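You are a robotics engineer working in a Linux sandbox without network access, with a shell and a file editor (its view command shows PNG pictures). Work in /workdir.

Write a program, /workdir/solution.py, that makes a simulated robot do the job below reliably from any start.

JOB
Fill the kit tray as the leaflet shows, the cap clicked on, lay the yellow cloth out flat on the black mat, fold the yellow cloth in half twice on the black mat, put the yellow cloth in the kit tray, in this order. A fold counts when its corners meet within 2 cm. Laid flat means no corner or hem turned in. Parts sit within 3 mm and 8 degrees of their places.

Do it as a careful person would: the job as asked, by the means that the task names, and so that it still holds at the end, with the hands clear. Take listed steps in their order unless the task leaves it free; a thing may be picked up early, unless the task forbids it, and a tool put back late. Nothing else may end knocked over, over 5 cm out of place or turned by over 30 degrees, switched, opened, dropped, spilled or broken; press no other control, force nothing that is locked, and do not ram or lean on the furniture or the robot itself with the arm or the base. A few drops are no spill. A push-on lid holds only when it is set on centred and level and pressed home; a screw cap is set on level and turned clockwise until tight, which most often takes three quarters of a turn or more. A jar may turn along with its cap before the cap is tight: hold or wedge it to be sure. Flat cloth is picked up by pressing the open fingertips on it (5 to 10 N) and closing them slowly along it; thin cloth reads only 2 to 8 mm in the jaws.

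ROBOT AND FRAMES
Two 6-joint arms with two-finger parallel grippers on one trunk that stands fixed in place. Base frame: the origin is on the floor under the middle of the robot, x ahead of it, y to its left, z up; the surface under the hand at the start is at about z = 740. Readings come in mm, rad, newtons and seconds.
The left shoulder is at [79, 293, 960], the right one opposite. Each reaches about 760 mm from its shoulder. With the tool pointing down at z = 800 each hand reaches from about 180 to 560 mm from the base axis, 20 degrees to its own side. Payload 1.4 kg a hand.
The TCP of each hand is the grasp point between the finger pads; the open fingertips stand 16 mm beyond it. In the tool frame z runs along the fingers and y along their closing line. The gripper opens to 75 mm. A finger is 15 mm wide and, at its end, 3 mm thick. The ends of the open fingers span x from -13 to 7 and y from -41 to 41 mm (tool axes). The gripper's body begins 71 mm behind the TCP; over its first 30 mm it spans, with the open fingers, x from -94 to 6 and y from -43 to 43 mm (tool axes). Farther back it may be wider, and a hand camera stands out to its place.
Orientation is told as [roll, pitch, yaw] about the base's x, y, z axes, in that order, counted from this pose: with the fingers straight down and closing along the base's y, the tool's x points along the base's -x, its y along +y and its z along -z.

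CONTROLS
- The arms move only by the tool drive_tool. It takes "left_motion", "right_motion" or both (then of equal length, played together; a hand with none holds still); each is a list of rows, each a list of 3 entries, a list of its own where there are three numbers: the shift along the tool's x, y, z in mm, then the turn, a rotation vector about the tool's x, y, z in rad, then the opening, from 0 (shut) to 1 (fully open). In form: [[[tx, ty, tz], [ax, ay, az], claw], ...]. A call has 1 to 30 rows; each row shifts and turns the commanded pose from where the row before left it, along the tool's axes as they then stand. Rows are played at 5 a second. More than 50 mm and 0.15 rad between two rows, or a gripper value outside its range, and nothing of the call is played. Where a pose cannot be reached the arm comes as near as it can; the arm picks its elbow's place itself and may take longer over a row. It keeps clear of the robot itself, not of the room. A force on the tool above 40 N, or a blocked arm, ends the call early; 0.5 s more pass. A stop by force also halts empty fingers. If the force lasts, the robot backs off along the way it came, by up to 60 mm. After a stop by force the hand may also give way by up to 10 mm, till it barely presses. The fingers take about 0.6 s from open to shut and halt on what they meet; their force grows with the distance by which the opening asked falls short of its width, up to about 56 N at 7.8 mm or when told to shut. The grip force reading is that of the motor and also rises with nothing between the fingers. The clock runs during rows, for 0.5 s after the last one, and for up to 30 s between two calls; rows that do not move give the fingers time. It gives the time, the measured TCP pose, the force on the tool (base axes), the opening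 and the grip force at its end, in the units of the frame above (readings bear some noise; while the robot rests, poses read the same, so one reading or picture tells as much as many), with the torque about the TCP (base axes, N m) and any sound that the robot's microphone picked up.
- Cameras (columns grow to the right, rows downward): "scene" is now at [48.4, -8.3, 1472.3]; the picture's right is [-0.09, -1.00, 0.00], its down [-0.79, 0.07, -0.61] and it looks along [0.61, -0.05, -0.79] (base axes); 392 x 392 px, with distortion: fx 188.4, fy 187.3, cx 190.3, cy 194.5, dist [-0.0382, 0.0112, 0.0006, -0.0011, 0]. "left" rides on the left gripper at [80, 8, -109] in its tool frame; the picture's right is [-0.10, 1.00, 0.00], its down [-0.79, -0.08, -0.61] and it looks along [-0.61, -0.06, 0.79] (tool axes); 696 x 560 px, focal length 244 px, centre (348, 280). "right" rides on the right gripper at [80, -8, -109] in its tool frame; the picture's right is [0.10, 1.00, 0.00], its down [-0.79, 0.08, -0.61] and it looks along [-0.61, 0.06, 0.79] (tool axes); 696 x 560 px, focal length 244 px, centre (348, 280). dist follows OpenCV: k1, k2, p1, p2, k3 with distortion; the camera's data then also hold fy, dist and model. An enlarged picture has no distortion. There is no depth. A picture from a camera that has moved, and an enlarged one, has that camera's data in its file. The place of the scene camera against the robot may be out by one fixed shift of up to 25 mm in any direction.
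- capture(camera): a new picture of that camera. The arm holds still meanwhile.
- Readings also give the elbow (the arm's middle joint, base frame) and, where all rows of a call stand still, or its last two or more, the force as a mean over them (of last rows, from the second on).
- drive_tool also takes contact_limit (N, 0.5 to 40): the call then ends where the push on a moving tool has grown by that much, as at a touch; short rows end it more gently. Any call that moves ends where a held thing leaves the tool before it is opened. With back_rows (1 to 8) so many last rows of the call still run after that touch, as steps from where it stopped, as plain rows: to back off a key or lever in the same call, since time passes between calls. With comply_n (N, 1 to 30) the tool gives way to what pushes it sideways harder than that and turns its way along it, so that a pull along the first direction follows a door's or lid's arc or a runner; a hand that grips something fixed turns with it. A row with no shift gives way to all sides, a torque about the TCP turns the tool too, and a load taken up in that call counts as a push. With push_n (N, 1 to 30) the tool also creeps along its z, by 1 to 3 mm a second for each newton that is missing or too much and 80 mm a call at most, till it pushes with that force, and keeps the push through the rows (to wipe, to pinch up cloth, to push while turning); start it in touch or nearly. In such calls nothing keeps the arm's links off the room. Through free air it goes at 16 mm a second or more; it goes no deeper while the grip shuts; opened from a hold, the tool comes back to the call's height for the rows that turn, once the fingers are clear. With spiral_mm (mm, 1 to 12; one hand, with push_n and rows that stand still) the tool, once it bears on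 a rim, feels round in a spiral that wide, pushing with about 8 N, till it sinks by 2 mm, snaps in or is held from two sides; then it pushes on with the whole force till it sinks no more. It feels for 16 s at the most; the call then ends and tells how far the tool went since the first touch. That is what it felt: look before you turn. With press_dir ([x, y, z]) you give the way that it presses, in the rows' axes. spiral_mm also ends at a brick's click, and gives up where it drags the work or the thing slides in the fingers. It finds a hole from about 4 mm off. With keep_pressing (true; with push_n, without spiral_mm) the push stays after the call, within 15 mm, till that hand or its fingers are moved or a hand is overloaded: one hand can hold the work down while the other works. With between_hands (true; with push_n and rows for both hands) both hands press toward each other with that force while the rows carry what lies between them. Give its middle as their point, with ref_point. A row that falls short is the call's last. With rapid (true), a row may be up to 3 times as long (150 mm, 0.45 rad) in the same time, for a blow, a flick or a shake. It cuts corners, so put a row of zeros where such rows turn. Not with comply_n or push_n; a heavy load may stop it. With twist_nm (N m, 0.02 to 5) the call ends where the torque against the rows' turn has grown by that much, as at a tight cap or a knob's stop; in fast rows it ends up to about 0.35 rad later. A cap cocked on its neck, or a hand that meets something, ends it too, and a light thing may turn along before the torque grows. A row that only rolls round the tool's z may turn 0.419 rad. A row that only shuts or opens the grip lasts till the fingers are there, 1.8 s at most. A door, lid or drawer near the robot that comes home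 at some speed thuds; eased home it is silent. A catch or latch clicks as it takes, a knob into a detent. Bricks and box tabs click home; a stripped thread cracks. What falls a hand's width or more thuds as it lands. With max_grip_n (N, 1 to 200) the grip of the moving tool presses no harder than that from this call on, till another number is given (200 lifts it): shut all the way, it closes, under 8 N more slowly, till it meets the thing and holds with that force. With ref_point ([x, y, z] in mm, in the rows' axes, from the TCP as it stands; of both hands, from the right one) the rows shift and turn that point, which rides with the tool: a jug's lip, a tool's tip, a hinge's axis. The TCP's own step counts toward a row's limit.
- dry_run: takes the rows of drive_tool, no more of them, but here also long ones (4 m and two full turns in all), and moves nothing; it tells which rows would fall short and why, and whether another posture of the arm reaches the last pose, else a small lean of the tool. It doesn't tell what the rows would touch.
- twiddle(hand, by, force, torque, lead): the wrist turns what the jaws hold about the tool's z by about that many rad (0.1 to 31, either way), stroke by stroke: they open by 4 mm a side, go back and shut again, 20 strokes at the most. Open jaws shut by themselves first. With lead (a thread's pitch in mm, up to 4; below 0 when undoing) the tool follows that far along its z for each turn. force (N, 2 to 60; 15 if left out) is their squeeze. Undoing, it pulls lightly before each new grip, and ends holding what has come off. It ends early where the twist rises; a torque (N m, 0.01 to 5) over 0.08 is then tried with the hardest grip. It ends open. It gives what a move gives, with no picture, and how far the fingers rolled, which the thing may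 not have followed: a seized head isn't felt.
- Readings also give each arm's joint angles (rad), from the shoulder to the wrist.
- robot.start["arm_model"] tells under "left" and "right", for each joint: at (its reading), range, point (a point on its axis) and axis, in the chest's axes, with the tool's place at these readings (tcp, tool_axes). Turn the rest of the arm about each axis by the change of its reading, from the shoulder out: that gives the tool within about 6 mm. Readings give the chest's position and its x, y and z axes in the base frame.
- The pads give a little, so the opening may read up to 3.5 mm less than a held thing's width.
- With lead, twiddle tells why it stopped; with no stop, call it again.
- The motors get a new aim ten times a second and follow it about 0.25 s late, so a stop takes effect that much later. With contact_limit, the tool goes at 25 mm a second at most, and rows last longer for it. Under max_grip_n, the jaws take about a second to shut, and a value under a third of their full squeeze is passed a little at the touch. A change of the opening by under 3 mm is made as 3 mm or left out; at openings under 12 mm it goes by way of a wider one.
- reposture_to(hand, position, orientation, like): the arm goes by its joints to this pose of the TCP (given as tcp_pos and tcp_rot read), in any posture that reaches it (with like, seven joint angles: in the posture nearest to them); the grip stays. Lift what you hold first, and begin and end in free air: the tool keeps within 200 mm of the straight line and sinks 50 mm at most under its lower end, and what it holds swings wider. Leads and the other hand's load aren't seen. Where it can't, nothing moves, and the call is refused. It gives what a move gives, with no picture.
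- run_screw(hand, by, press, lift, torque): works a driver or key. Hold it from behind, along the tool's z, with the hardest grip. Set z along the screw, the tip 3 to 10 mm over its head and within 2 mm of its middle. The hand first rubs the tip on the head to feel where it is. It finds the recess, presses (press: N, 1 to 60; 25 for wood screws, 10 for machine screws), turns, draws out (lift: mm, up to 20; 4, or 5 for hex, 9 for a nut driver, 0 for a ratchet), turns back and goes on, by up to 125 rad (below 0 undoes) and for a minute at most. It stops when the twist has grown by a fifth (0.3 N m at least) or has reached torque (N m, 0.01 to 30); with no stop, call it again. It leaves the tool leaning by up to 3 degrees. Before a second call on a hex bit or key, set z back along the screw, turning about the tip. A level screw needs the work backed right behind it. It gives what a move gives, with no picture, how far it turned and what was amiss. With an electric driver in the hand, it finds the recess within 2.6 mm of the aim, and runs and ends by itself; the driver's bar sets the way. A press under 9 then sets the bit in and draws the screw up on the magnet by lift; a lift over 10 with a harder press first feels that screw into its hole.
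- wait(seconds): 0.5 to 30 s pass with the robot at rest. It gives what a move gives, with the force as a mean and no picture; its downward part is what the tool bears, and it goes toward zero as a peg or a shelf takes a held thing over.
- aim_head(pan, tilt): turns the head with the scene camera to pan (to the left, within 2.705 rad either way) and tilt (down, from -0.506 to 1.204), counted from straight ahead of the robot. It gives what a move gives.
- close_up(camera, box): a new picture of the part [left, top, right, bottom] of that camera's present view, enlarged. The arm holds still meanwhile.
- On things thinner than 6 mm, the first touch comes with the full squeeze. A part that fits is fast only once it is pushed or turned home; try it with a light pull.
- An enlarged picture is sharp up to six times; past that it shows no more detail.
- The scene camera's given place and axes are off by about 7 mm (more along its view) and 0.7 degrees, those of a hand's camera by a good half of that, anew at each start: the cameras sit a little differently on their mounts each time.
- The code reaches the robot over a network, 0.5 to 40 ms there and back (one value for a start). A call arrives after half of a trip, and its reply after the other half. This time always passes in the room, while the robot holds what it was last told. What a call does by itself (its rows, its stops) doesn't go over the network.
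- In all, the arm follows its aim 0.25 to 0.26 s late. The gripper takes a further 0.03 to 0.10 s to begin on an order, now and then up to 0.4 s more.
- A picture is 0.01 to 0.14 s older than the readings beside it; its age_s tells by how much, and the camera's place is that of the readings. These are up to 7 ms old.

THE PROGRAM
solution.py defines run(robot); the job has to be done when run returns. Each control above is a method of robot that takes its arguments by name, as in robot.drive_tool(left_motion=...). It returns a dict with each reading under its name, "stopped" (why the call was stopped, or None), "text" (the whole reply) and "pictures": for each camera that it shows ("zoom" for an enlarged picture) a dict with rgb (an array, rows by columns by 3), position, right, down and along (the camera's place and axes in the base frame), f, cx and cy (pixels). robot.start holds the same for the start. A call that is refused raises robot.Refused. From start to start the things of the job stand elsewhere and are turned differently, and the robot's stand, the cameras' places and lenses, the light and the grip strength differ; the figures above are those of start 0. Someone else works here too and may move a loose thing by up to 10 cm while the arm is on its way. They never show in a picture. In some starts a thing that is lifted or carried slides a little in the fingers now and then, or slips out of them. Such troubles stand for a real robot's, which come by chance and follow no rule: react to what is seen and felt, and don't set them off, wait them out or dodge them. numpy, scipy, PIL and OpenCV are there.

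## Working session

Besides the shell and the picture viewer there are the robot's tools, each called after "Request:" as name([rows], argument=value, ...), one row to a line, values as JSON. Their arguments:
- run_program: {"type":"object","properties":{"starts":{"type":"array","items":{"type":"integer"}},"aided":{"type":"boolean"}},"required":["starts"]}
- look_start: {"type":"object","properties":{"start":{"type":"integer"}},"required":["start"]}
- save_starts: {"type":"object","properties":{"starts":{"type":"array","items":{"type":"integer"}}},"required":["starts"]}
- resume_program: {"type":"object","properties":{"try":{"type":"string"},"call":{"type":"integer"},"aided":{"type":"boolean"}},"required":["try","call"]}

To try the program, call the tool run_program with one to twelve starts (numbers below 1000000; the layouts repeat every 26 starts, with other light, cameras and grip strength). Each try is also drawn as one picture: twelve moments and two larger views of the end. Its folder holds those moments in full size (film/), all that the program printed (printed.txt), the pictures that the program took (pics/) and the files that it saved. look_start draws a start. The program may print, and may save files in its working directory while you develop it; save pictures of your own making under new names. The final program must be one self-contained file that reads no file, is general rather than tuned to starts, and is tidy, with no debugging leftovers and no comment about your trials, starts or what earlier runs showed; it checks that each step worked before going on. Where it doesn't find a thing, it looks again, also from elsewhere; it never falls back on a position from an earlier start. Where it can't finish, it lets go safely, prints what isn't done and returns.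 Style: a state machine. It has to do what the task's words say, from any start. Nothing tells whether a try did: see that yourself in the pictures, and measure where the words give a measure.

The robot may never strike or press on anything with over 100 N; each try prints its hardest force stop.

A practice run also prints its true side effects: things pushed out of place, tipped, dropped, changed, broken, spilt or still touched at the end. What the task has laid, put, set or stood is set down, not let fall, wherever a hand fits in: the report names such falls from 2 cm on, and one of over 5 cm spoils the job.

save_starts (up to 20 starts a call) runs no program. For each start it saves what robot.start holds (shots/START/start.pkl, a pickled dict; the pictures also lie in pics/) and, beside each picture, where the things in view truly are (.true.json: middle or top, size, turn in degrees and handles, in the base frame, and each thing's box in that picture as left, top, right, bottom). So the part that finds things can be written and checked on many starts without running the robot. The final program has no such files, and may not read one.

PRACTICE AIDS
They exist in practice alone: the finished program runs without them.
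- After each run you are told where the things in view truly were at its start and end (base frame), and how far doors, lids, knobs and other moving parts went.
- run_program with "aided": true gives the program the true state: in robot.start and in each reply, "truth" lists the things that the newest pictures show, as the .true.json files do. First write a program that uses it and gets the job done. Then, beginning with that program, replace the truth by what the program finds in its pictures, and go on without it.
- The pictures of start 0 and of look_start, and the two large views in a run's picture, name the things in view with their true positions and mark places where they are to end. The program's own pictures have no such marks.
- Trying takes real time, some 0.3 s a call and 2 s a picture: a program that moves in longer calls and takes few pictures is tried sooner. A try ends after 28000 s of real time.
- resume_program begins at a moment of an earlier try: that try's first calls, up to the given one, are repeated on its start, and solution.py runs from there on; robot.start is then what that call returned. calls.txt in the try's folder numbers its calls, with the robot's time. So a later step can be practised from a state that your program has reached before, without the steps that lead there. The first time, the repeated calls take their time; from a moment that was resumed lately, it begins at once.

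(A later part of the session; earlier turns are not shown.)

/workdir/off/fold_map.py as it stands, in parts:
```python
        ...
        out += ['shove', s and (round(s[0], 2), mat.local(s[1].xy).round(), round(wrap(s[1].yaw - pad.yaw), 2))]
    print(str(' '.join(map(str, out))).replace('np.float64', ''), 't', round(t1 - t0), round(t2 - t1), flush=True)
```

Request:
run_program(starts=[112,129,123,124,128,107,111,121,127,105,120,114], aided=true)

```text
start 112: the program ran to its end; ended at 1674 s after 705 calls; force stops 0; side effects: none; picture: runs/173_start112/film.png
truly, at the start (base frame, mm): screen spray middle [649.0, -218.0, 784.0], turned 125.0 degrees; dust brush middle [503.0, -259.0, 776.0], turned 79.0 degrees; swab tube middle [568.0, -77.0, 773.0], turned 95.0 degrees; spray cap middle [413.0, -80.0, 753.0], turned 53.0 degrees; yellow cloth middle [354.0, 11.0, 758.0], its own corners [[311.0, 114.0, 741.0], [366.0, 36.0, 741.0], [449.0, 2.0, 745.0], [270.0, -38.0, 741.0]], 30% lying open; black mat top [422.0, -235.0, 740.0], turned -90.0 degrees; kit tray top [545.0, 54.0, 744.0], turned -90.0 degrees; kit tray middle [545.0, 85.0, 755.0], turned -90.0 degrees; thumb nut middle [555.0, -455.0, 745.0], turned -90.0 degrees; thumb nut middle [607.0, -455.0, 745.0], turned -90.0 degrees
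truly, at the end (base frame, mm): screen spray middle [649.0, -218.0, 784.0], turned 125.0 degrees; dust brush middle [503.0, -259.0, 776.0], turned 79.0 degrees; swab tube middle [568.0, -77.0, 773.0], turned 95.0 degrees; spray cap middle [413.0, -80.0, 753.0], turned 53.0 degrees; yellow cloth middle [354.0, 11.0, 758.0], its own corners [[311.0, 114.0, 741.0], [366.0, 36.0, 741.0], [449.0, 2.0, 745.0], [270.0, -38.0, 741.0]], 30% lying open; black mat top [422.0, -235.0, 740.0], turned -90.0 degrees; kit tray top [545.0, 54.0, 744.0], turned -90.0 degrees
Stopped in the step 'survey', as the cap is not in view. Not done: putting the spray in its place, putting the cap in its place, putting the brush in its place, putting the tube in its place, laying the cloth out flat, folding it twice, putting the cloth in the tray.

start 129: the program ran to its end; ended at 1043 s after 673 calls; force stops 0; side effects: none; picture: runs/173_start129/film.png
truly, at the start (base frame, mm): screen spray middle [405.0, -93.0, 784.0], turned -49.0 degrees; dust brush middle [409.0, -242.0, 776.0], turned 34.0 degrees; swab tube middle [396.0, -345.0, 773.0], turned 160.0 degrees; spray cap middle [625.0, -222.0, 753.0], turned -60.0 degrees; yellow cloth middle [490.0, 186.0, 756.0], its own corners [[579.0, 260.0, 742.0], [522.0, 176.0, 741.0], [499.0, 85.0, 741.0], [429.0, 244.0, 710.0]], 32% lying open; black mat top [344.0, -111.0, 740.0], turned -135.0 degrees; kit tray top [620.0, -12.0, 744.0], turned 46.0 degrees; thumb nut middle [283.0, -361.0, 745.0], turned -135.0 degrees; thumb nut middle [320.0, -397.0, 745.0], turned -135.0 degrees; thumb nut middle [356.0, -434.0, 745.0], turned -135.0 degrees; face plate middle [258.0, -499.0, 755.0], turned -135.0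 degrees; thumb nut middle [393.0, -471.0, 745.0], turned -135.0 degrees; panel rest middle [258.0, -499.0, 746.0], turned -135.0 degrees; kit tray middle [599.0, -35.0, 755.0], turned 46.0 degrees
truly, at the end (base frame, mm): screen spray middle [551.0, 1.0, 787.0], turned -28.0 degrees; dust brush middle [593.0, -40.0, 780.0], turned 37.0 degrees; swab tube middle [632.0, -79.0, 777.0], turned -174.0 degrees; spray cap middle [551.0, 1.0, 823.0], turned -5.0 degrees; yellow cloth middle [376.0, -95.0, 743.0], its own corners [[374.0, 84.0, 741.0], [548.0, -91.0, 741.0], [387.0, -273.0, 741.0], [202.0, -96.0, 741.0]], 95% lying open; black mat top [344.0, -111.0, 740.0], turned -135.0 degrees; kit tray top [677.0, 49.0, 744.0], turned 45.0 degrees; face plate middle [258.0, -499.0, 755.0], turned -135.0 degrees; panel rest middle [258.0, -499.0, 746.0], turned -135.0 degrees; terminal case middle [134.0, -622.0, 766.0], turned -135.0 degrees; thumb nut middle [283.0, -361.0, 745.0], turned -135.0 degrees; thumb nut middle [320.0, -397.0, 745.0], turned -135.0 degrees; thumb nut middle [356.0, -434.0, 745.0], turned -135.0 degrees; encoder knob middle [332.0, -615.0, 747.0], turned -135.0 degrees; encoder knob middle [375.0, -573.0, 747.0], turned -135.0 degrees; thumb nut middle [393.0, -471.0, 745.0], turned -135.0 degrees

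start 123: the program ran to its end; ended at 348 s after 374 calls; force stops 0; side effects: none; picture: runs/173_start123/film.png
truly, at the start (base frame, mm): screen spray middle [473.0, -170.0, 784.0], turned 36.0 degrees; dust brush middle [483.0, -234.0, 776.0], turned -74.0 degrees; swab tube middle [318.0, -202.0, 773.0], turned -100.0 degrees; spray cap middle [494.0, -330.0, 753.0], turned 155.0 degrees; yellow cloth middle [518.0, 171.0, 759.0], its own corners [[553.0, 234.0, 741.0], [548.0, 151.0, 741.0], [476.0, 151.0, 810.0], [473.0, 224.0, 742.0]], 20% lying open; black mat top [344.0, -111.0, 740.0], turned -135.0 degrees; kit tray top [609.0, 10.0, 744.0], turned 59.0 degrees; face plate middle [258.0, -499.0, 755.0], turned -135.0 degrees; panel rest middle [258.0, -499.0, 746.0], turned -135.0 degrees; thumb nut middle [320.0, -397.0, 745.0], turned -135.0 degrees; thumb nut middle [356.0, -434.0, 745.0], turned -135.0 degrees; thumb nut middle [283.0, -361.0, 745.0], turned -135.0 degrees; thumb nut middle [393.0, -471.0, 745.0], turned -135.0 degrees; encoder knob middle [375.0, -573.0, 747.0], turned -135.0 degrees; encoder knob middle [332.0, -615.0, 747.0], turned -135.0 degrees; terminal case middle [134.0, -622.0, 766.0], turned -135.0 degrees
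truly, at the end (base frame, mm): screen spray middle [463.0, -105.0, 787.0], turned 19.0 degrees; dust brush middle [504.0, -148.0, 780.0], turned -79.0 degrees; swab tube middle [527.0, -201.0, 800.0], turned -157.0 degrees; spray cap middle [463.0, -105.0, 823.0], turned 174.0 degrees; yellow cloth middle [518.0, 171.0, 759.0], its own corners [[553.0, 234.0, 741.0], [548.0, 151.0, 741.0], [476.0, 151.0, 810.0], [473.0, 224.0, 742.0]], 20% lying open; black mat top [344.0, -111.0, 740.0], turned -135.0 degrees; kit tray top [591.0, -64.0, 744.0], turned 43.0 degrees; face plate middle [258.0, -499.0, 755.0], turned -135.0 degrees; panel rest middle [258.0, -499.0, 746.0], turned -135.0 degrees; terminal case middle [134.0, -622.0, 766.0], turned -135.0 degrees; thumb nut middle [283.0, -361.0, 745.0], turned -135.0 degrees; thumb nut middle [320.0, -397.0, 745.0], turned -135.0 degrees; encoder knob middle [332.0, -615.0, 747.0], turned -135.0 degrees; thumb nut middle [356.0, -434.0, 745.0], turned -135.0 degrees; encoder knob middle [375.0, -573.0, 747.0], turned -135.0 degrees; thumb nut middle [393.0, -471.0, 745.0], turned -135.0 degrees
Stopped in the step 'fill', as no hand can take a part where it has to go. Not done: putting the tube in its place, laying the cloth out flat, folding it twice, putting the cloth in the tray.

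start 124: the program ran to its end; ended at 753 s after 519 calls; force stops 0; side effects: none; picture: runs/173_start124/film.png
truly, at the start (base frame, mm): screen spray middle [780.0, -170.0, 784.0], turned -50.0 degrees; dust brush middle [500.0, -166.0, 776.0], turned 70.0 degrees; swab tube middle [599.0, -218.0, 773.0], turned 65.0 degrees; spray cap middle [488.0, -102.0, 753.0], turned 29.0 degrees; yellow cloth middle [424.0, 134.0, 759.0], its own corners [[392.0, 246.0, 741.0], [444.0, 163.0, 741.0], [518.0, 105.0, 757.0], [342.0, 87.0, 741.0]], 30% lying open; black mat top [472.0, -85.0, 740.0], turned -90.0 degrees; kit tray top [595.0, 204.0, 744.0], turned -90.0 degrees; kit tray middle [595.0, 235.0, 755.0], turned -90.0 degrees; thumb nut middle [605.0, -305.0, 745.0], turned -90.0 degrees
truly, at the end (base frame, mm): screen spray middle [647.0, 325.0, 787.0], turned 21.0 degrees; dust brush middle [588.0, 325.0, 780.0], turned 111.0 degrees; swab tube middle [532.0, 324.0, 777.0], turned 166.0 degrees; spray cap middle [647.0, 325.0, 823.0], turned 100.0 degrees; yellow cloth middle [594.0, 206.0, 750.0], its own corners [[653.0, 140.0, 748.0], [648.0, 141.0, 749.0], [639.0, 137.0, 745.0], [634.0, 140.0, 747.0]], 26% lying open; black mat top [472.0, -85.0, 740.0], turned -90.0 degrees; kit tray top [592.0, 203.0, 744.0], turned -89.0 degrees

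start 128: the program ran to its end; ended at 919 s after 641 calls; force stops 0; side effects: none; picture: runs/173_start128/film.png
truly, at the start (base frame, mm): screen spray middle [571.0, -262.0, 784.0], turned -19.0 degrees; dust brush middle [436.0, -269.0, 776.0], turned -32.0 degrees; swab tube middle [456.0, -412.0, 773.0], turned -166.0 degrees; spray cap middle [506.0, -132.0, 753.0], turned -127.0 degrees; yellow cloth middle [504.0, 69.0, 757.0], its own corners [[583.0, 151.0, 741.0], [522.0, 90.0, 741.0], [537.0, -35.0, 765.0], [412.0, 116.0, 741.0]], 35% lying open; black mat top [380.0, -146.0, 740.0], turned -135.0 degrees; kit tray top [671.0, -29.0, 744.0], turned -135.0 degrees; thumb nut middle [318.0, -396.0, 745.0], turned -135.0 degrees; thumb nut middle [355.0, -433.0, 745.0], turned -135.0 degrees; thumb nut middle [392.0, -470.0, 745.0], turned -135.0 degrees; thumb nut middle [428.0, -506.0, 745.0], turned -135.0 degrees; face plate middle [293.0, -534.0, 755.0], turned -135.0 degrees; panel rest middle [293.0, -534.0, 746.0], turned -135.0 degrees
truly, at the end (base frame, mm): screen spray middle [798.0, 14.0, 787.0], turned -176.0 degrees; dust brush middle [756.0, 56.0, 780.0], turned -45.0 degrees; swab tube middle [717.0, 95.0, 777.0], turned -161.0 degrees; spray cap middle [798.0, 14.0, 823.0], turned -179.0 degrees; yellow cloth middle [667.0, -31.0, 748.0], its own corners [[674.0, -113.0, 745.0], [675.0, -115.0, 746.0], [676.0, -117.0, 752.0], [656.0, -110.0, 748.0]], 28% lying open; black mat top [380.0, -146.0, 740.0], turned -135.0 degrees; kit tray top [671.0, -32.0, 744.0], turned -135.0 degrees; face plate middle [293.0, -534.0, 755.0], turned -135.0 degrees; panel rest middle [293.0, -534.0, 746.0], turned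 -135.0 degrees; terminal case middle [170.0, -658.0, 766.0], turned -135.0 degrees; thumb nut middle [318.0, -396.0, 745.0], turned -135.0 degrees; thumb nut middle [355.0, -433.0, 745.0], turned -135.0 degrees; thumb nut middle [392.0, -470.0, 745.0], turned -135.0 degrees; keyboard unit middle [18.0, -721.0, 745.0], turned -133.0 degrees; encoder knob middle [368.0, -651.0, 747.0], turned -135.0 degrees; thumb nut middle [428.0, -506.0, 745.0], turned -135.0 degrees

start 107: the program ran to its end; ended at 1400 s after 892 calls; force stops 0; side effects: none; picture: runs/173_start107/film.png
truly, at the start (base frame, mm): screen spray middle [361.0, -264.0, 784.0], turned 113.0 degrees; dust brush middle [406.0, -421.0, 776.0], turned 57.0 degrees; swab tube middle [492.0, -264.0, 773.0], turned 162.0 degrees; spray cap middle [584.0, -208.0, 753.0], turned -31.0 degrees; yellow cloth middle [455.0, 75.0, 757.0], its own corners [[552.0, 140.0, 741.0], [493.0, 66.0, 741.0], [445.0, -36.0, 741.0], [396.0, 139.0, 709.0]], 34% lying open; black mat top [344.0, -182.0, 740.0], turned -135.0 degrees; kit tray top [636.0, -64.0, 744.0], turned -135.0 degrees; face plate middle [258.0, -569.0, 755.0], turned -135.0 degrees; thumb nut middle [283.0, -431.0, 745.0], turned -135.0 degrees; panel rest middle [258.0, -569.0, 746.0], turned -135.0 degrees; thumb nut middle [320.0, -468.0, 745.0], turned -135.0 degrees; thumb nut middle [356.0, -505.0, 745.0], turned -135.0 degrees; thumb nut middle [393.0, -542.0, 745.0], turned -135.0 degrees; encoder knob middle [375.0, -644.0, 747.0], turned -135.0 degrees; terminal case middle [134.0, -693.0, 766.0], turned -135.0 degrees; encoder knob middle [332.0, -686.0, 747.0], turned -135.0 degrees
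truly, at the end (base frame, mm): screen spray middle [765.0, -25.0, 787.0], turned 153.0 degrees; dust brush middle [723.0, 17.0, 780.0], turned 38.0 degrees; swab tube middle [686.0, 57.0, 777.0], turned 125.0 degrees; spray cap middle [765.0, -25.0, 823.0], turned -26.0 degrees; yellow cloth middle [382.0, -139.0, 744.0], its own corners [[554.0, -156.0, 741.0], [380.0, -24.0, 741.0], [268.0, -124.0, 741.0], [353.0, -294.0, 750.0]], 80% lying open; black mat top [344.0, -182.0, 740.0], turned -135.0 degrees; kit tray top [638.0, -69.0, 744.0], turned -137.0 degrees; face plate middle [258.0, -569.0, 755.0], turned -135.0 degrees; panel rest middle [258.0, -569.0, 746.0], turned -135.0 degrees; thumb nut middle [283.0, -431.0, 745.0], turned -135.0 degrees; thumb nut middle [320.0, -468.0, 745.0], turned -135.0 degrees; terminal case middle [134.0, -693.0, 766.0], turned -135.0 degrees; thumb nut middle [356.0, -505.0, 745.0], turned -135.0 degrees; thumb nut middle [393.0, -542.0, 745.0], turned -135.0 degrees; encoder knob middle [332.0, -686.0, 747.0], turned -135.0 degrees; keyboard unit middle [-18.0, -756.0, 745.0], turned -133.0 degrees

start 111: the program ran to its end; ended at 892 s after 631 calls; force stops 0; side effects: none; picture: runs/173_start111/film.png
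truly, at the start (base frame, mm): screen spray middle [343.0, -36.0, 784.0], turned -169.0 degrees; dust brush middle [458.0, -394.0, 776.0], turned -154.0 degrees; swab tube middle [561.0, -321.0, 773.0], turned -90.0 degrees; spray cap middle [638.0, -266.0, 753.0], turned 62.0 degrees; yellow cloth middle [308.0, 97.0, 757.0], its own corners [[338.0, 202.0, 741.0], [330.0, 124.0, 741.0], [381.0, 16.0, 752.0], [203.0, 104.0, 741.0]], 33% lying open; black mat top [372.0, -185.0, 740.0], turned -90.0 degrees; kit tray top [495.0, 104.0, 744.0], turned -90.0 degrees; kit tray middle [495.0, 135.0, 755.0], turned -90.0 degrees; thumb nut middle [505.0, -405.0, 745.0], turned -90.0 degrees; thumb nut middle [557.0, -405.0, 745.0], turned -90.0 degrees; face plate middle [585.0, -520.0, 755.0], turned -90.0 degrees; panel rest middle [585.0, -520.0, 746.0], turned -90.0 degrees
truly, at the end (base frame, mm): screen spray middle [548.0, 226.0, 787.0], turned -58.0 degrees; dust brush middle [489.0, 226.0, 780.0], turned -60.0 degrees; swab tube middle [434.0, 226.0, 777.0], turned 24.0 degrees; spray cap middle [548.0, 226.0, 823.0], turned 133.0 degrees; yellow cloth middle [483.0, 101.0, 755.0], its own corners [[550.0, 75.0, 745.0], [557.0, 59.0, 747.0], [558.0, 56.0, 754.0], [527.0, 58.0, 745.0]], 25% lying open; black mat top [372.0, -185.0, 740.0], turned -90.0 degrees; kit tray top [493.0, 104.0, 744.0], turned -89.0 degrees

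start 121: the program ran to its end; ended at 569 s after 429 calls; force stops 0; side effects: none; picture: runs/173_start121/film.png
truly, at the start (base frame, mm): screen spray middle [667.0, 347.0, 784.0], turned -114.0 degrees; dust brush middle [595.0, 169.0, 776.0], turned -62.0 degrees; swab tube middle [460.0, -7.0, 773.0], turned -99.0 degrees; spray cap middle [569.0, 325.0, 753.0], turned -84.0 degrees; yellow cloth middle [308.0, 519.0, 759.0], its own corners [[339.0, 642.0, 743.0], [315.0, 533.0, 741.0], [382.0, 456.0, 741.0], [211.0, 513.0, 741.0]], 31% lying open; black mat top [372.0, 215.0, 740.0], turned -90.0 degrees; kit tray top [495.0, 504.0, 744.0], turned -90.0 degrees; keyboard unit middle [522.0, -447.0, 745.0], turned -88.0 degrees; terminal case middle [585.0, -295.0, 766.0], turned -90.0 degrees; display unit middle [612.0, -447.0, 744.0], turned -92.0 degrees; cell cradle middle [535.0, -570.0, 744.0], turned -90.0 degrees; face plate middle [585.0, -120.0, 755.0], turned -90.0 degrees; panel rest middle [585.0, -120.0, 746.0], turned -90.0 degrees; kit tray middle [495.0, 535.0, 755.0], turned -90.0 degrees; thumb nut middle [505.0, -5.0, 745.0], turned -90.0 degrees
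truly, at the end (base frame, mm): screen spray middle [550.0, 623.0, 787.0], turned -49.0 degrees; dust brush middle [491.0, 620.0, 780.0], turned -32.0 degrees; swab tube middle [435.0, 619.0, 777.0], turned 4.0 degrees; spray cap middle [550.0, 623.0, 823.0], turned -51.0 degrees; yellow cloth middle [491.0, 501.0, 749.0], its own corners [[441.0, 574.0, 748.0], [438.0, 563.0, 746.0], [439.0, 566.0, 745.0], [440.0, 568.0, 751.0]], 27% lying open; black mat top [372.0, 215.0, 740.0], turned -90.0 degrees; kit tray top [497.0, 499.0, 744.0], turned -89.0 degrees; kit tray middle [496.0, 530.0, 755.0], turned -89.0 degrees

start 127: the program ran to its end; ended at 774 s after 566 calls; force stops 0; side effects: none; picture: runs/173_start127/film.png
truly, at the start (base frame, mm): screen spray middle [567.0, -277.0, 784.0], turned 59.0 degrees; dust brush middle [495.0, -146.0, 776.0], turned 145.0 degrees; swab tube middle [615.0, -99.0, 773.0], turned -67.0 degrees; spray cap middle [529.0, -403.0, 753.0], turned -86.0 degrees; yellow cloth middle [413.0, 120.0, 757.0], its own corners [[423.0, 237.0, 741.0], [435.0, 137.0, 741.0], [498.0, 65.0, 758.0], [335.0, 93.0, 741.0]], 32% lying open; black mat top [472.0, -185.0, 740.0], turned -90.0 degrees; kit tray top [595.0, 104.0, 744.0], turned -90.0 degrees; thumb nut middle [605.0, -405.0, 745.0], turned -90.0 degrees; kit tray middle [595.0, 135.0, 755.0], turned -90.0 degrees; thumb nut middle [657.0, -405.0, 745.0], turned -90.0 degrees
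truly, at the end (base frame, mm): screen spray middle [646.0, 224.0, 787.0], turned 170.0 degrees; dust brush middle [587.0, 224.0, 780.0], turned -157.0 degrees; swab tube middle [532.0, 224.0, 777.0], turned 16.0 degrees; spray cap middle [646.0, 224.0, 823.0], turned 36.0 degrees; yellow cloth middle [592.0, 101.0, 754.0], its own corners [[656.0, 42.0, 746.0], [621.0, 36.0, 747.0], [663.0, 65.0, 751.0], [622.0, 34.0, 745.0]], 28% lying open; black mat top [472.0, -185.0, 740.0], turned -90.0 degrees; kit tray top [591.0, 102.0, 744.0], turned -90.0 degrees

start 105: the program ran to its end; ended at 1527 s after 1182 calls; force stops 0; side effects: none; picture: runs/173_start105/film.png
truly, at the start (base frame, mm): screen spray middle [452.0, 51.0, 784.0], turned -21.0 degrees; dust brush middle [631.0, -18.0, 776.0], turned -145.0 degrees; swab tube middle [613.0, 40.0, 773.0], turned 82.0 degrees; spray cap middle [372.0, 131.0, 753.0], turned -147.0 degrees; yellow cloth middle [282.0, 377.0, 756.0], its own corners [[271.0, 496.0, 742.0], [249.0, 396.0, 741.0], [366.0, 311.0, 741.0], [185.0, 366.0, 738.0]], 33% lying open; black mat top [372.0, 65.0, 740.0], turned -90.0 degrees; kit tray top [495.0, 354.0, 744.0], turned -90.0 degrees; kit tray middle [495.0, 385.0, 755.0], turned -90.0 degrees; thumb nut middle [505.0, -155.0, 745.0], turned -90.0 degrees; face plate middle [585.0, -270.0, 755.0], turned -90.0 degrees; terminal case middle [585.0, -445.0, 766.0], turned -90.0 degrees; panel rest middle [585.0, -270.0, 746.0], turned -90.0 degrees; thumb nut middle [557.0, -155.0, 745.0], turned -90.0 degrees; keyboard unit middle [522.0, -597.0, 745.0], turned -88.0 degrees; thumb nut middle [609.0, -155.0, 745.0], turned -90.0 degrees; display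 unit middle [612.0, -597.0, 744.0], turned -92.0 degrees
truly, at the end (base frame, mm): screen spray middle [546.0, 479.0, 787.0], turned 76.0 degrees; dust brush middle [488.0, 480.0, 780.0], turned -110.0 degrees; swab tube middle [432.0, 481.0, 777.0], turned 128.0 degrees; spray cap middle [546.0, 479.0, 823.0], turned -96.0 degrees; yellow cloth middle [393.0, 57.0, 742.0], its own corners [[537.0, -48.0, 741.0], [328.0, -45.0, 742.0], [252.0, 165.0, 741.0], [501.0, 197.0, 749.0]], 97% lying open; black mat top [372.0, 65.0, 740.0], turned -90.0 degrees; kit tray top [489.0, 357.0, 744.0], turned -91.0 degrees; kit tray middle [489.0, 388.0, 755.0], turned -91.0 degrees

start 120: the program ran to its end; ended at 1280 s after 852 calls; force stops 0; side effects: none; picture: runs/173_start120/film.png
truly, at the start (base frame, mm): screen spray middle [545.0, -217.0, 784.0], turned -69.0 degrees; dust brush middle [352.0, -346.0, 776.0], turned -124.0 degrees; swab tube middle [483.0, -255.0, 773.0], turned 131.0 degrees; spray cap middle [406.0, -228.0, 753.0], turned -134.0 degrees; yellow cloth middle [486.0, 100.0, 758.0], its own corners [[581.0, 169.0, 742.0], [512.0, 98.0, 741.0], [483.0, -9.0, 741.0], [422.0, 170.0, 741.0]], 32% lying open; black mat top [309.0, -146.0, 740.0], turned -135.0 degrees; kit tray top [600.0, -29.0, 744.0], turned -135.0 degrees; face plate middle [223.0, -534.0, 755.0], turned -135.0 degrees; panel rest middle [223.0, -534.0, 746.0], turned -135.0 degrees; thumb nut middle [284.0, -433.0, 745.0], turned -135.0 degrees; thumb nut middle [321.0, -470.0, 745.0], turned -135.0 degrees; thumb nut middle [247.0, -396.0, 745.0], turned -135.0 degrees; thumb nut middle [358.0, -506.0, 745.0], turned -135.0 degrees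; encoder knob middle [339.0, -608.0, 747.0], turned -135.0 degrees; encoder knob middle [297.0, -651.0, 747.0], turned -135.0 degrees; terminal case middle [99.0, -658.0, 766.0], turned -135.0 degrees
truly, at the end (base frame, mm): screen spray middle [726.0, 14.0, 787.0], turned -38.0 degrees; dust brush middle [685.0, 56.0, 780.0], turned -152.0 degrees; swab tube middle [647.0, 95.0, 777.0], turned -112.0 degrees; spray cap middle [726.0, 14.0, 823.0], turned -117.0 degrees; yellow cloth middle [380.0, -157.0, 743.0], its own corners [[346.0, -302.0, 741.0], [269.0, -149.0, 748.0], [380.0, 19.0, 741.0], [494.0, -99.0, 746.0]], 80% lying open; black mat top [309.0, -146.0, 740.0], turned -135.0 degrees; kit tray top [601.0, -32.0, 744.0], turned -135.0 degrees; face plate middle [223.0, -534.0, 755.0], turned -135.0 degrees; panel rest middle [223.0, -534.0, 746.0], turned -135.0 degrees; terminal case middle [99.0, -658.0, 766.0], turned -135.0 degrees; thumb nut middle [247.0, -396.0, 745.0], turned -135.0 degrees; thumb nut middle [284.0, -433.0, 745.0], turned -135.0 degrees; thumb nut middle [321.0, -470.0, 745.0], turned -135.0 degrees; encoder knob middle [297.0, -651.0, 747.0], turned -135.0 degrees; thumb nut middle [358.0, -506.0, 745.0], turned -135.0 degrees; encoder knob middle [339.0, -608.0, 747.0], turned -135.0 degrees

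start 114: the program ran to its end; ended at 1134 s after 760 calls; force stops 0; side effects: none; picture: runs/173_start114/film.png
truly, at the start (base frame, mm): screen spray middle [612.0, -235.0, 784.0], turned -142.0 degrees; dust brush middle [691.0, 91.0, 776.0], turned -70.0 degrees; swab tube middle [461.0, -78.0, 773.0], turned -149.0 degrees; spray cap middle [590.0, -52.0, 753.0], turned 147.0 degrees; yellow cloth middle [352.0, 194.0, 758.0], its own corners [[359.0, 304.0, 741.0], [362.0, 214.0, 741.0], [427.0, 120.0, 741.0], [256.0, 195.0, 741.0]], 31% lying open; black mat top [422.0, -135.0, 740.0], turned -90.0 degrees; kit tray top [545.0, 154.0, 744.0], turned -90.0 degrees; thumb nut middle [555.0, -355.0, 745.0], turned -90.0 degrees; kit tray middle [545.0, 185.0, 755.0], turned -90.0 degrees; thumb nut middle [607.0, -355.0, 745.0], turned -90.0 degrees; face plate middle [635.0, -470.0, 755.0], turned -90.0 degrees; panel rest middle [635.0, -470.0, 746.0], turned -90.0 degrees; thumb nut middle [659.0, -355.0, 745.0], turned -90.0 degrees
truly, at the end (base frame, mm): screen spray middle [593.0, 276.0, 787.0], turned -4.0 degrees; dust brush middle [533.0, 275.0, 780.0], turned -33.0 degrees; swab tube middle [477.0, 274.0, 777.0], turned -75.0 degrees; spray cap middle [593.0, 276.0, 823.0], turned 179.0 degrees; yellow cloth middle [538.0, 153.0, 751.0], its own corners [[608.0, 103.0, 745.0], [606.0, 105.0, 747.0], [604.0, 101.0, 749.0], [590.0, 130.0, 745.0]], 26% lying open; black mat top [422.0, -135.0, 740.0], turned -90.0 degrees; kit tray top [539.0, 153.0, 744.0], turned -89.0 degrees
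```

```bash
cd /workdir; for s in 124 128 111 121 127 114; do d=runs/173_start$s; echo "== $s"; sed -n '/STATE halve/,$p' $d/log.txt | grep -v "^STATE\|unmoved\|MARK\|stands\|lean\|swivel\|pinned\|  pin \|true flaps" | sed 's/np.float64//g; s/array//g; s/, /,/g' | cut -c1-150; done
```

```text
== 124
   halve [ 118. -100.] [0.95 0.3 ] right turn 0.4
   flaps left [110. 113.] gap 2.1 miss [-0.7 -1.1]
   flaps right [110.  111.5] gap 2.1 miss [2.1 1.2]
    laid near [-4,6,1] [-6,8,2] far [-6,10,4] [3,4,1] tip [18,-106,17] max 259
   slip gap 2.7 right cost 0.21 [0.7 1.1] [0.7 0.9] floor -0.3
    slip near [0,8,7] [-4,8,10] far [-6,10,4] [3,4,1] tip [26,-25,5] max 257
    down near [3,10,13] [5,6,15] far [-4,9,3] [1,3,1] tip [-27,-25,10] max 15
    out near [4,12,4] [13,7,1] far [-2,8,2] [3,4,1] tip [3,-34,50] max 15
  truth [[45,153,1],[53,146,4],[45,142,1],[51,139,2]] top 25.0 open 0.27 pairs [7,8,9,11,11,15]
#5 call 457 area 17262 sides [133. 122. 131. 130.] diag [186. 178.] nicks [8.4 7.6 3.2 2.1] bulge 4.5
   shove None ((1.71),([-60.,  0.]),2.5,['right'])
  truth [[-132,-45,1],[-134,-37,4],[-126,-36,1],[-128,-31,2]] top 24.0 open 0.27 pairs [5,9,9,9,11,15]
#6 call 475 area 16451 sides [126. 122. 126. 127.] diag [178. 176.] nicks [0.9 8.5 1.2 2.7] bulge 2.3
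   slip gap 5.1 left cost 0.42 [0.7 1.1] [0.8 0.9] floor 2.0
    slip near [8,2,17] [8,-5,21] far [-115,-5,14] [-118,-9,20] tip [34,-23,9] max 14
   over [[118,272,193],[112,273,198],[111,274,192],[106,276,197]] top 227.0 open 0.17 pairs [6,7,7,7,8,13]
   down [[181,228,27],[175,230,32],[173,230,26],[168,232,31]] top 61.0 open 0.22 pairs [6,7,7,8,8,14]
  truth [[181,225,8],[176,226,9],[167,222,5],[162,225,7]] top 30.0 open 0.26 pairs [5,6,11,14,15,19]
#7 call 519 area 14483 sides [124.  99. 117. 130.] diag [151. 178.] nicks [0.9 1.9 0.2 7.5] bulge 32.5
   bed [[72.0,58.0],[-51.0,72.0],[-53.0,-27.0],[56.0,-71.0]] [72. 77.]
== 128
   halve [135.  99.] [0.85 0.53] right turn -0.2
   flaps left [109.5 118. ] gap 2.3 miss [0.  2.1]
   flaps right [111. 114.] gap 2.3 miss [1.7 2.3]
   flaps left [115.5 115.5] gap 2.3 miss [ 0.1 -0.5]
    laid near [2,3,1] [-3,3,3] far [2,3,5] [9,-2,1] tip [18,-105,16] max 262
   slip gap 2.5 right cost 0.19 [0.7 1.1] [0.8 0.9] floor -0.0
    slip near [3,5,6] [-1,3,18] far [2,3,6] [9,-2,1] tip [24,-26,8] max 260
    down near [-4,7,12] [-1,2,17] far [4,0,2] [6,-1,1] tip [-26,-25,12] max 18
    out near [-3,9,4] [11,-3,5] far [4,0,2] [6,-1,1] tip [1,-34,53] max 19
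  truth [[-115,151,1],[-113,151,2],[-120,150,5],[-104,159,4]] top 18.0 open 0.28 pairs [2,6,8,12,14,19]
#9 call 578 area 17207 sides [135. 126. 129. 125.] diag [181. 183.] nicks [9.3 2.8 0.5 0.9] bulge 1.4
   shove None ((0.79),([-60., 84.]),-1.25,['right'])
  truth [[-23,155,1],[-22,153,2],[-23,159,5],[-8,144,4]] top 18.0 open 0.27 pairs [2,6,7,17,19,22]
#10 call 592 area 17223 sides [135. 124. 128. 129.] diag [185. 180.] nicks [8.4 0.5 0.3 0.5] bulge 2.9
   slip gap 4.2 right cost 0.23 [0.7 1.1] [0.8 0.9] floor 0.9
    slip near [10,-5,21] [12,-6,17] far [-121,-1,14] [-131,-20,33] tip [35,-20,10] max 28
   over [[125,285,177],[125,284,181],[127,281,183],[112,278,199]] top 214.0 open 0.14 pairs [4,4,7,22,23,26]
   down [[177,235,23],[178,233,27],[180,231,29],[165,227,45]] top 59.0 open 0.24 pairs [4,5,8,23,23,27]
  truth [[185,231,5],[187,231,6],[189,230,12],[170,221,8]] top 22.0 open 0.28 pairs [2,6,8,18,20,22]
#11 call 641 area 16856 sides [123. 127. 130. 127.] diag [173. 185.] nicks [1.5 3.6 0.4 4.3] bulge 5.9
   bed [[49.0,67.0],[-74.0,62.0],[-63.0,-65.0],[66.0,-59.0]] [73. 68.]
== 111
   halve [ 125. -111.] [0.98 0.22] right turn 0.2
   flaps left [114.  111.5] gap 2.4 miss [ 0.  -1.2]
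   flaps right [107. 113.] gap 2.1 miss [0.  2.3]
   flaps right [107.  114.5] gap 2.1 miss [2.  3.8]
   flaps right [104.5 110. ] gap 2.1 miss [2.4 3.6]
   flaps right [105.5 114. ] gap 2.1 miss [2.  3.7]
    laid near [-3,3,3] [-3,-4,1] far [-12,-25,1] [-4,7,3] tip [19,-104,19] max 249
   slip gap 2.7 right cost 0.18 [0.7 1.1] [0.8 0.9] floor -2.0
    slip near [0,-1,6] [-1,-2,1] far [-12,-25,1] [-4,7,2] tip [25,-29,5] max 248
    down near [-6,5,12] [-9,11,20] far [-18,-27,1] [-4,7,3] tip [-26,-26,10] max 43
    out near [0,3,4] [-7,12,10] far [-18,-28,1] [-2,4,1] tip [-1,-35,52] max 42
  truth [[83,133,1],[82,135,4],[92,130,10],[55,112,1]] top 20.0 open 0.27 pairs [4,13,13,35,36,42]
#6 call 567 area 17304 sides [139. 125. 128. 124.] diag [183. 183.] nicks [4.4 2.7 3.1 0.2] bulge 3.2
   shove None ((0.62),([40.,63.]),-0.75,['right'])
  truth [[120,89,1],[122,90,5],[125,79,11],[83,91,1]] top 18.0 open 0.28 pairs [5,13,15,37,39,45]
#7 call 583 area 17204 sides [140. 124. 126. 127.] diag [181. 183.] nicks [2.9 5.8 2.8 1.5] bulge 4.7
   slip gap 4.5 right cost 0.21 [0.7 1.1] [0.8 0.9] floor 0.4
    slip near [12,-6,20] [29,1,9] far [-102,-2,3] [-99,-1,8] tip [34,-23,10] max 32
   over [[123,308,162],[129,297,170],[127,284,187],[115,302,161]] top 217.0 open 0.14 pairs [10,15,17,21,34,35]
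   down [[177,262,5],[183,248,10],[181,234,26],[159,245,5]] top 56.0 open 0.24 pairs [16,21,25,25,32,35]
  truth [[178,260,5],[185,244,7],[186,241,14],[155,243,5]] top 32.0 open 0.25 pairs [8,18,22,29,30,32]
#8 call 631 area 14550 sides [117. 127. 111. 121.] diag [165. 171.] nicks [2.8 4.4 2.7 1.2] bulge 5.4
   bed [[35.0,69.0],[-80.0,48.0],[-47.0,-74.0],[61.0,-49.0]] [77. 75.]
== 121
   halve [ 75. 157.] [0.98 0.22] left turn 0.2
   flaps left [112.5 110. ] gap 2.4 miss [1.6 0.1]
   flaps right [109.5 111.5] gap 2.4 miss [-0.7  2.6]
    laid near [-8,0,2] [-7,-11,1] far [-10,9,2] [-7,8,1] tip [17,-110,18] max 251
   slip gap 2.4 left cost 0.42 [0.9 1.1] [0.6 0.9] floor -0.8
    slip near [-2,4,12] [1,0,5] far [-10,9,2] [-7,8,1] tip [25,-24,7] max 245
    down near [4,2,14] [0,4,12] far [-8,8,2] [-4,8,1] tip [-25,-26,11] max 18
    out near [8,5,3] [1,8,5] far [-7,9,2] [-4,8,1] tip [1,-33,56] max 15
  truth [[135,-94,3],[136,-79,2],[135,-82,1],[137,-87,5]] top 23.0 open 0.26 pairs [3,7,8,9,12,15]
#5 call 366 area 16951 sides [132. 123. 129. 125.] diag [178. 182.] nicks [1.1 3.1 1.8 4.5] bulge 4.8
   shove None ((0.6),([ 40.,-42.]),0.5,['left'])
  truth [[132,-50,3],[124,-41,2],[125,-44,1],[129,-43,5]] top 23.0 open 0.27 pairs [3,6,6,8,9,12]
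#6 call 382 area 16889 sides [129. 123. 132. 125.] diag [177. 183.] nicks [0.4 2.5 3.5 4.5] bulge 5.6
   slip gap 4.8 left cost 0.21 [0.7 1.1] [0.8 0.9] floor -0.1
    slip near [9,2,14] [9,-6,21] far [-120,-2,12] [-120,-5,15] tip [35,-22,7] max 11
   over [[115,295,187],[118,286,190],[118,287,186],[115,290,195]] top 224.0 open 0.14 pairs [4,7,9,9,10,10]
   down [[64,348,23],[68,339,26],[68,340,22],[65,343,32]] top 61.0 open 0.23 pairs [4,8,9,10,10,11]
  truth [[69,359,8],[66,348,6],[67,351,5],[68,353,11]] top 23.0 open 0.27 pairs [3,6,7,7,9,12]
#7 call 429 area 15486 sides [122. 119. 124. 121.] diag [167. 176.] nicks [2.9 0.9 1.2 0.2] bulge 6.8
   bed [[66.0,50.0],[-54.0,72.0],[-71.0,-46.0],[51.0,-70.0]] [71. 74.]
== 127
   halve [ 77. -96.] [0.99 0.12] right turn 0.2
   flaps left [105.  91.] gap 2.4 miss [1.8 1.1]
   flaps right [ 93.5 106. ] gap 2.4 miss [1.4 2.9]
   flaps left [101.5  90. ] gap 2.4 miss [ 2.2 -1.7]
   flaps right [111. 101.] gap 2.7 miss [0.1 0.5]
   flaps left [94.  91.5] gap 2.0 miss [ 1.7 -1.3]
   flaps right [ 80.5 103.5] gap 2.7 miss [0.3 2.2]
   flaps right [98.5 86.5] gap 2.4 miss [0.5 1.8]
    laid near [4,-6,11] [-24,-39,1] far [-30,11,1] [-2,5,3] tip [18,-107,16] max 275
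   slip gap 2.4 right cost 0.19 [0.7 1.1] [0.8 0.9] floor 0.4
    slip near [10,4,13] [-14,-25,26] far [-30,11,1] [-2,5,3] tip [21,-29,6] max 265
    down near [-14,4,3] [1,-19,32] far [-25,10,1] [0,3,2] tip [-27,-26,11] max 50
    out near [-16,12,1] [12,-30,1] far [-25,10,1] [0,3,3] tip [0,-33,53] max 54
  truth [[51,153,3],[61,129,1],[17,161,1],[62,138,1]] top 27.0 open 0.29 pairs [9,19,26,35,51,54]
#4 call 498 area 17089 sides [133. 120. 129. 142.] diag [191. 178.] nicks [20.3  0.4  5.   3.2] bulge 5.5
   shove None ((0.88),([-20., 63.]),-0.75,['right'])
  truth [[62,85,3],[53,61,1],[42,112,1],[60,63,1]] top 26.0 open 0.29 pairs [7,22,26,34,52,52]
#5 call 515 area 16782 sides [138. 119. 122. 141.] diag [188. 178.] nicks [21.   2.7  3.2  1.8] bulge 5.3
   slip gap 4.1 right cost 0.46 [0.5 1.1] [0.6 0.9] floor 0.8
    slip near [16,-23,17] [38,-4,1] far [-119,-37,30] [-123,-40,30] tip [33,-27,6] max 60
   over [[109,274,171],[88,280,188],[127,290,158],[86,276,189]] top 205.0 open 0.14 pairs [5,27,28,29,50,53]
   down [[167,227,25],[145,233,40],[185,246,5],[143,229,41]] top 57.0 open 0.25 pairs [5,27,29,33,55,58]
  truth [[184,227,6],[149,221,7],[191,250,11],[150,219,5]] top 28.0 open 0.28 pairs [3,25,35,36,51,52]
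#6 call 566 area 17213 sides [126. 165. 141.  97.] diag [202. 163.] nicks [ 1.6  9.8 24.4  3.3] bulge 21.1
   bed [[71.0,64.0],[-55.0,73.0],[-59.0,-91.0],[69.0,-33.0]] [78. 72.]
== 114
   halve [ 103. -125.] [1. 0.] right turn 0.0
   flaps left [114.5 109. ] gap 2.4 miss [-1.7 -0.6]
   flaps right [112.5 114. ] gap 2.1 miss [0.7 0.7]
   flaps left [99.5 90. ] gap 2.4 miss [-0.2  2.5]
   flaps left [96.5 97. ] gap 3.5 miss [0.  1.9]
    laid near [5,3,1] [-6,-4,1] far [-6,7,1] [10,-9,1] tip [17,-113,16] max 266
   slip gap 1.8 right cost 0.27 [0.7 1.1] [0.6 0.9] floor 3.4
    slip near [17,2,3] [-3,-4,1] far [-5,8,1] [10,-7,1] tip [24,-25,9] max 263
TROUBLE the second fold did not take both layers
  truth [[96,136,1],[106,-114,2],[97,-128,1],[111,120,1]] top 17.0 open 0.51 pairs [17,22,234,248,250,264]
#5 call 446 area 32710 sides [126. 242. 131. 265.] diag [289. 278.] nicks [14.4  1.1  9.9  3.9] bulge 6.5
   grab ((0.46),244,[109,119],[97,-125]) cpu 51
   take left [10.  3.] 0.0
   take right [ 4. -9.] 0.0
   gaps 3.1 2.8 width 162 span 162 turn 0.05 lane [20. 20.] 0.0 (1,330) [42.0,42.0]
  truth [[127,170,4],[160,-71,1],[145,-107,1],[142,147,2]] top 22.0 open 0.52 pairs [28,39,219,243,254,278]
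#6 call 482 area 32057 sides [136. 240. 109. 283.] diag [294. 283.] nicks [12.8  9.7  3.9 10.9] bulge 16.3
   grab ((0.19),217,[129,168],[159,-47]) cpu 53
   take left [ 5. 10.] 0.0
   take right [ 11. -10.] 0.0
   gaps 2.1 2.1 width 170 span 170 turn -0.13 lane [20. 20.] 0.0 (1,330) [42.0,42.0]
  truth [[152,147,5],[156,-101,4],[114,-103,1],[145,120,9]] top 21.0 open 0.5 pairs [28,42,221,225,248,253]
#7 call 520 area 30058 sides [113.  57. 423. 452.] diag [112. 480.] nicks [  0.6  13.    1.4 211. ] bulge 36.0
   grab ((0.13),247,[149,147],[155,-100]) cpu 55
TROUBLE the cloth has been moved
  truth [[152,147,5],[156,-101,4],[114,-103,1],[145,120,9]] top 21.0 open 0.5 pairs [28,42,221,225,248,253]
#8 call 533 area 30064 sides [114.  58. 426. 454.] diag [111. 483.] nicks [  0.9  13.6   1.3 213.3] bulge 36.1
   grab ((0.13),255,[56,161],[38,-93]) cpu 56
TROUBLE the cloth has been moved
  truth [[152,147,5],[156,-101,4],[114,-103,1],[145,120,9]] top 21.0 open 0.5 pairs [28,42,221,225,248,253]
#9 call 544 area 30076 sides [113.  74. 412. 459.] diag [117. 486.] nicks [  0.5  13.    0.3 217.1] bulge 35.4
   grab ((0.06),258,[148,147],[49,-92]) cpu 57
TROUBLE the cloth has been moved
  truth [[152,147,5],[156,-101,4],[114,-103,1],[145,120,9]] top 21.0 open 0.5 pairs [28,42,221,225,248,253]
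#10 call 557 area 30047 sides [114.  75. 407. 452.] diag [116. 482.] nicks [  1.2  13.8   0.2 212.1] bulge 36.2
   grab ((0.04),247,[150,147],[154,-100]) cpu 59
   take right [-63.  15.] 0.0
   gap 1.8 right turn 0.3 [[  53. -116.]
 [ -74.  189.]]
  truth [[16,220,2],[20,-24,1],[-8,-51,3],[-70,81,1]] top 39.0 open 0.42 pairs [39,138,146,163,244,272]
#11 call 579 area 25496 sides [106. 228. 110. 284.] diag [254. 297.] nicks [ 3.7 18.3  1.5 38.5] bulge 16.0
   grab ((0.29),217,[14,218],[29,2]) cpu 61
   take left [-1.  6.] 0.0
   take right [ 15. -23.] 0.0
   gaps 2.1 2.4 width 171 span 171 turn -0.16 lane [20. 20.] 0.0 (1,330) [42.0,42.0]
  truth [[161,145,1],[157,-106,3],[-97,-107,1],[-92,141,1]] top 8.0 open 0.99 pairs [248,251,253,254,351,361]
#12 call 616 area 63973 sides [252. 248. 248. 252.] diag [356. 351.] nicks [1.8 4.2 0.5 0.8] bulge 3.9
   roll False
   stroke ((0.08),[(([-82.,128.]),([-11.,  5.])),(([139.,-92.]),([-6.,-1.]))])
  truth [[156,146,1],[152,-106,3],[-104,-105,1],[-98,150,1]] top 7.0 open 1.0 pairs [252,254,255,256,358,361]
#13 call 635 area 65016 sides [254. 251. 252. 251.] diag [355. 358.] nicks [0.6 2.9 0.4 0.3] bulge 3.2
   halve [ 103. -125.] [ 1. -0.] right turn 0.0
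   flaps left [ 94.  110.5] gap 2.4 miss [0.5 1.1]
   flaps right [111.  112.5] gap 2.1 miss [ 1.4 -1.7]
   flaps left [114. 109.] gap 2.4 miss [0.4 0.5]
    laid near [-3,4,1] [0,6,2] far [-2,-13,1] [-1,10,1] tip [19,-108,16] max 252
   slip gap 2.8 right cost 0.27 [0.7 1.1] [0.6 0.9] floor 1.4
    slip near [-1,3,5] [1,1,10] far [-1,-13,1] [0,10,1] tip [25,-26,8] max 251
    down near [1,7,11] [0,-5,7] far [-1,-13,4] [1,9,3] tip [-25,-27,12] max 22
    out near [-3,11,4] [1,4,3] far [-1,-14,1] [2,8,1] tip [0,-35,52] max 25
  truth [[111,127,1],[107,126,3],[114,122,4],[89,124,1]] top 22.0 open 0.26 pairs [5,7,8,18,22,25]
#14 call 700 area 16837 sides [127. 124. 134. 124.] diag [179. 181.] nicks [3.1 0.5 0.4 2.3] bulge 2.1
   shove None ((0.69),([40.,63.]),-0.75,['right'])
  truth [[127,70,1],[124,72,3],[126,64,4],[110,81,1]] top 17.0 open 0.26 pairs [4,7,8,17,20,24]
#15 call 713 area 17094 sides [129. 127. 130. 127.] diag [180. 183.] nicks [3.4 2.  0.3 2.9] bulge 2.1
   slip gap 4.9 right cost 0.24 [0.7 1.1] [0.8 0.9] floor 0.4
    slip near [4,-5,25] [8,0,11] far [-118,1,14] [-102,2,5] tip [36,-21,9] max 31
   over [[122,285,182],[120,288,184],[117,283,196],[117,300,170]] top 224.0 open 0.17 pairs [4,13,15,19,20,31]
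   down [[182,236,20],[181,239,22],[177,233,34],[168,250,5]] top 58.0 open 0.22 pairs [4,14,15,24,25,35]
  truth [[186,238,5],[184,240,7],[182,236,9],[168,265,5]] top 24.0 open 0.26 pairs [3,5,6,30,32,32]
#16 call 760 area 15942 sides [138. 125. 120. 116.] diag [176. 176.] nicks [12.1  4.7  2.4  1.2] bulge 2.3
   bed [[64.0,63.0],[-73.0,59.0],[-56.0,-65.0],[63.0,-53.0]] [71. 67.]
```

```bash
cd /workdir; for s in 111 127 114; do grep -h -A1 "  flaps " runs/173_start$s/log.txt | grep -v "^--" | sed 's/   */ /g; s/miss.*//' | paste - - | cut -c1-120; done; python3 -c "
import cv2,glob,numpy as np
fs=sorted(glob.glob('runs/173_start127/f0*.png'))[:4]+sorted(glob.glob('runs/173_start111/f0*.png'))[:2]
ims=[cv2.resize(cv2.imread(f),(556,448)) for f in fs]
cv2.imwrite('view/a.png',np.vstack([np.hstack(ims[:3]),np.hstack(ims[3:6])]))"
```

```text
 flaps left [114. 111.5] gap 2.4 	 true flaps [[-19.0, 113.0], [-20.0, -106.0]]
 flaps right [107. 113.] gap 2.1 	 true flaps [[-15.0, 108.0], [-22.0, -107.0]]
 flaps right [107. 114.5] gap 2.1 	 true flaps [[-17.0, 108.0], [-21.0, -107.0]]
 flaps right [104.5 110. ] gap 2.1 	 true flaps [[-23.0, 103.0], [-24.0, -102.0]]
 flaps right [105.5 114. ] gap 2.1 	 true flaps [[-22.0, 104.0], [-22.0, -108.0]]
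 flaps left [105. 91.] gap 2.4 	 true flaps [[-10.0, 111.0], [-18.0, -106.0]]
 flaps right [ 93.5 106. ] gap 2.4 	 true flaps [[-20.0, 80.0], [-32.0, -100.0]]
 flaps left [101.5 90. ] gap 2.4 	 true flaps [[-9.0, 111.0], [-30.0, -83.0]]
 flaps right [111. 101.] gap 2.7 	 true flaps [[-9.0, 107.0], [-28.0, -92.0]]
 flaps left [94. 91.5] gap 2.0 	 true flaps [[-5.0, 110.0], [-23.0, -102.0]]
 flaps right [ 80.5 103.5] gap 2.7 	 true flaps [[-14.0, 67.0], [-31.0, -93.0]]
 flaps right [98.5 86.5] gap 2.4 	 true flaps [[-12.0, 81.0], [-31.0, -76.0]]
 flaps left [114.5 109. ] gap 2.4 	 true flaps [[-19.0, 112.0], [-16.0, -109.0]]
 flaps right [112.5 114. ] gap 2.1 	 true flaps [[-22.0, 106.0], [-15.0, -113.0]]
 flaps left [99.5 90. ] gap 2.4 	 true flaps [[-25.0, 95.0], [-27.0, -93.0]]
 flaps left [96.5 97. ] gap 3.5 	 true flaps [[-27.0, 91.0], [-28.0, -95.0]]
 flaps left [ 94. 110.5] gap 2.4 	 true flaps [[-31.0, 84.0], [-19.0, -108.0]]
 flaps right [111. 112.5] gap 2.1 	 true flaps [[-21.0, 107.0], [-6.0, -115.0]]
 flaps left [114. 109.] gap 2.4 	 true flaps [[-26.0, 108.0], [-16.0, -107.0]]
```

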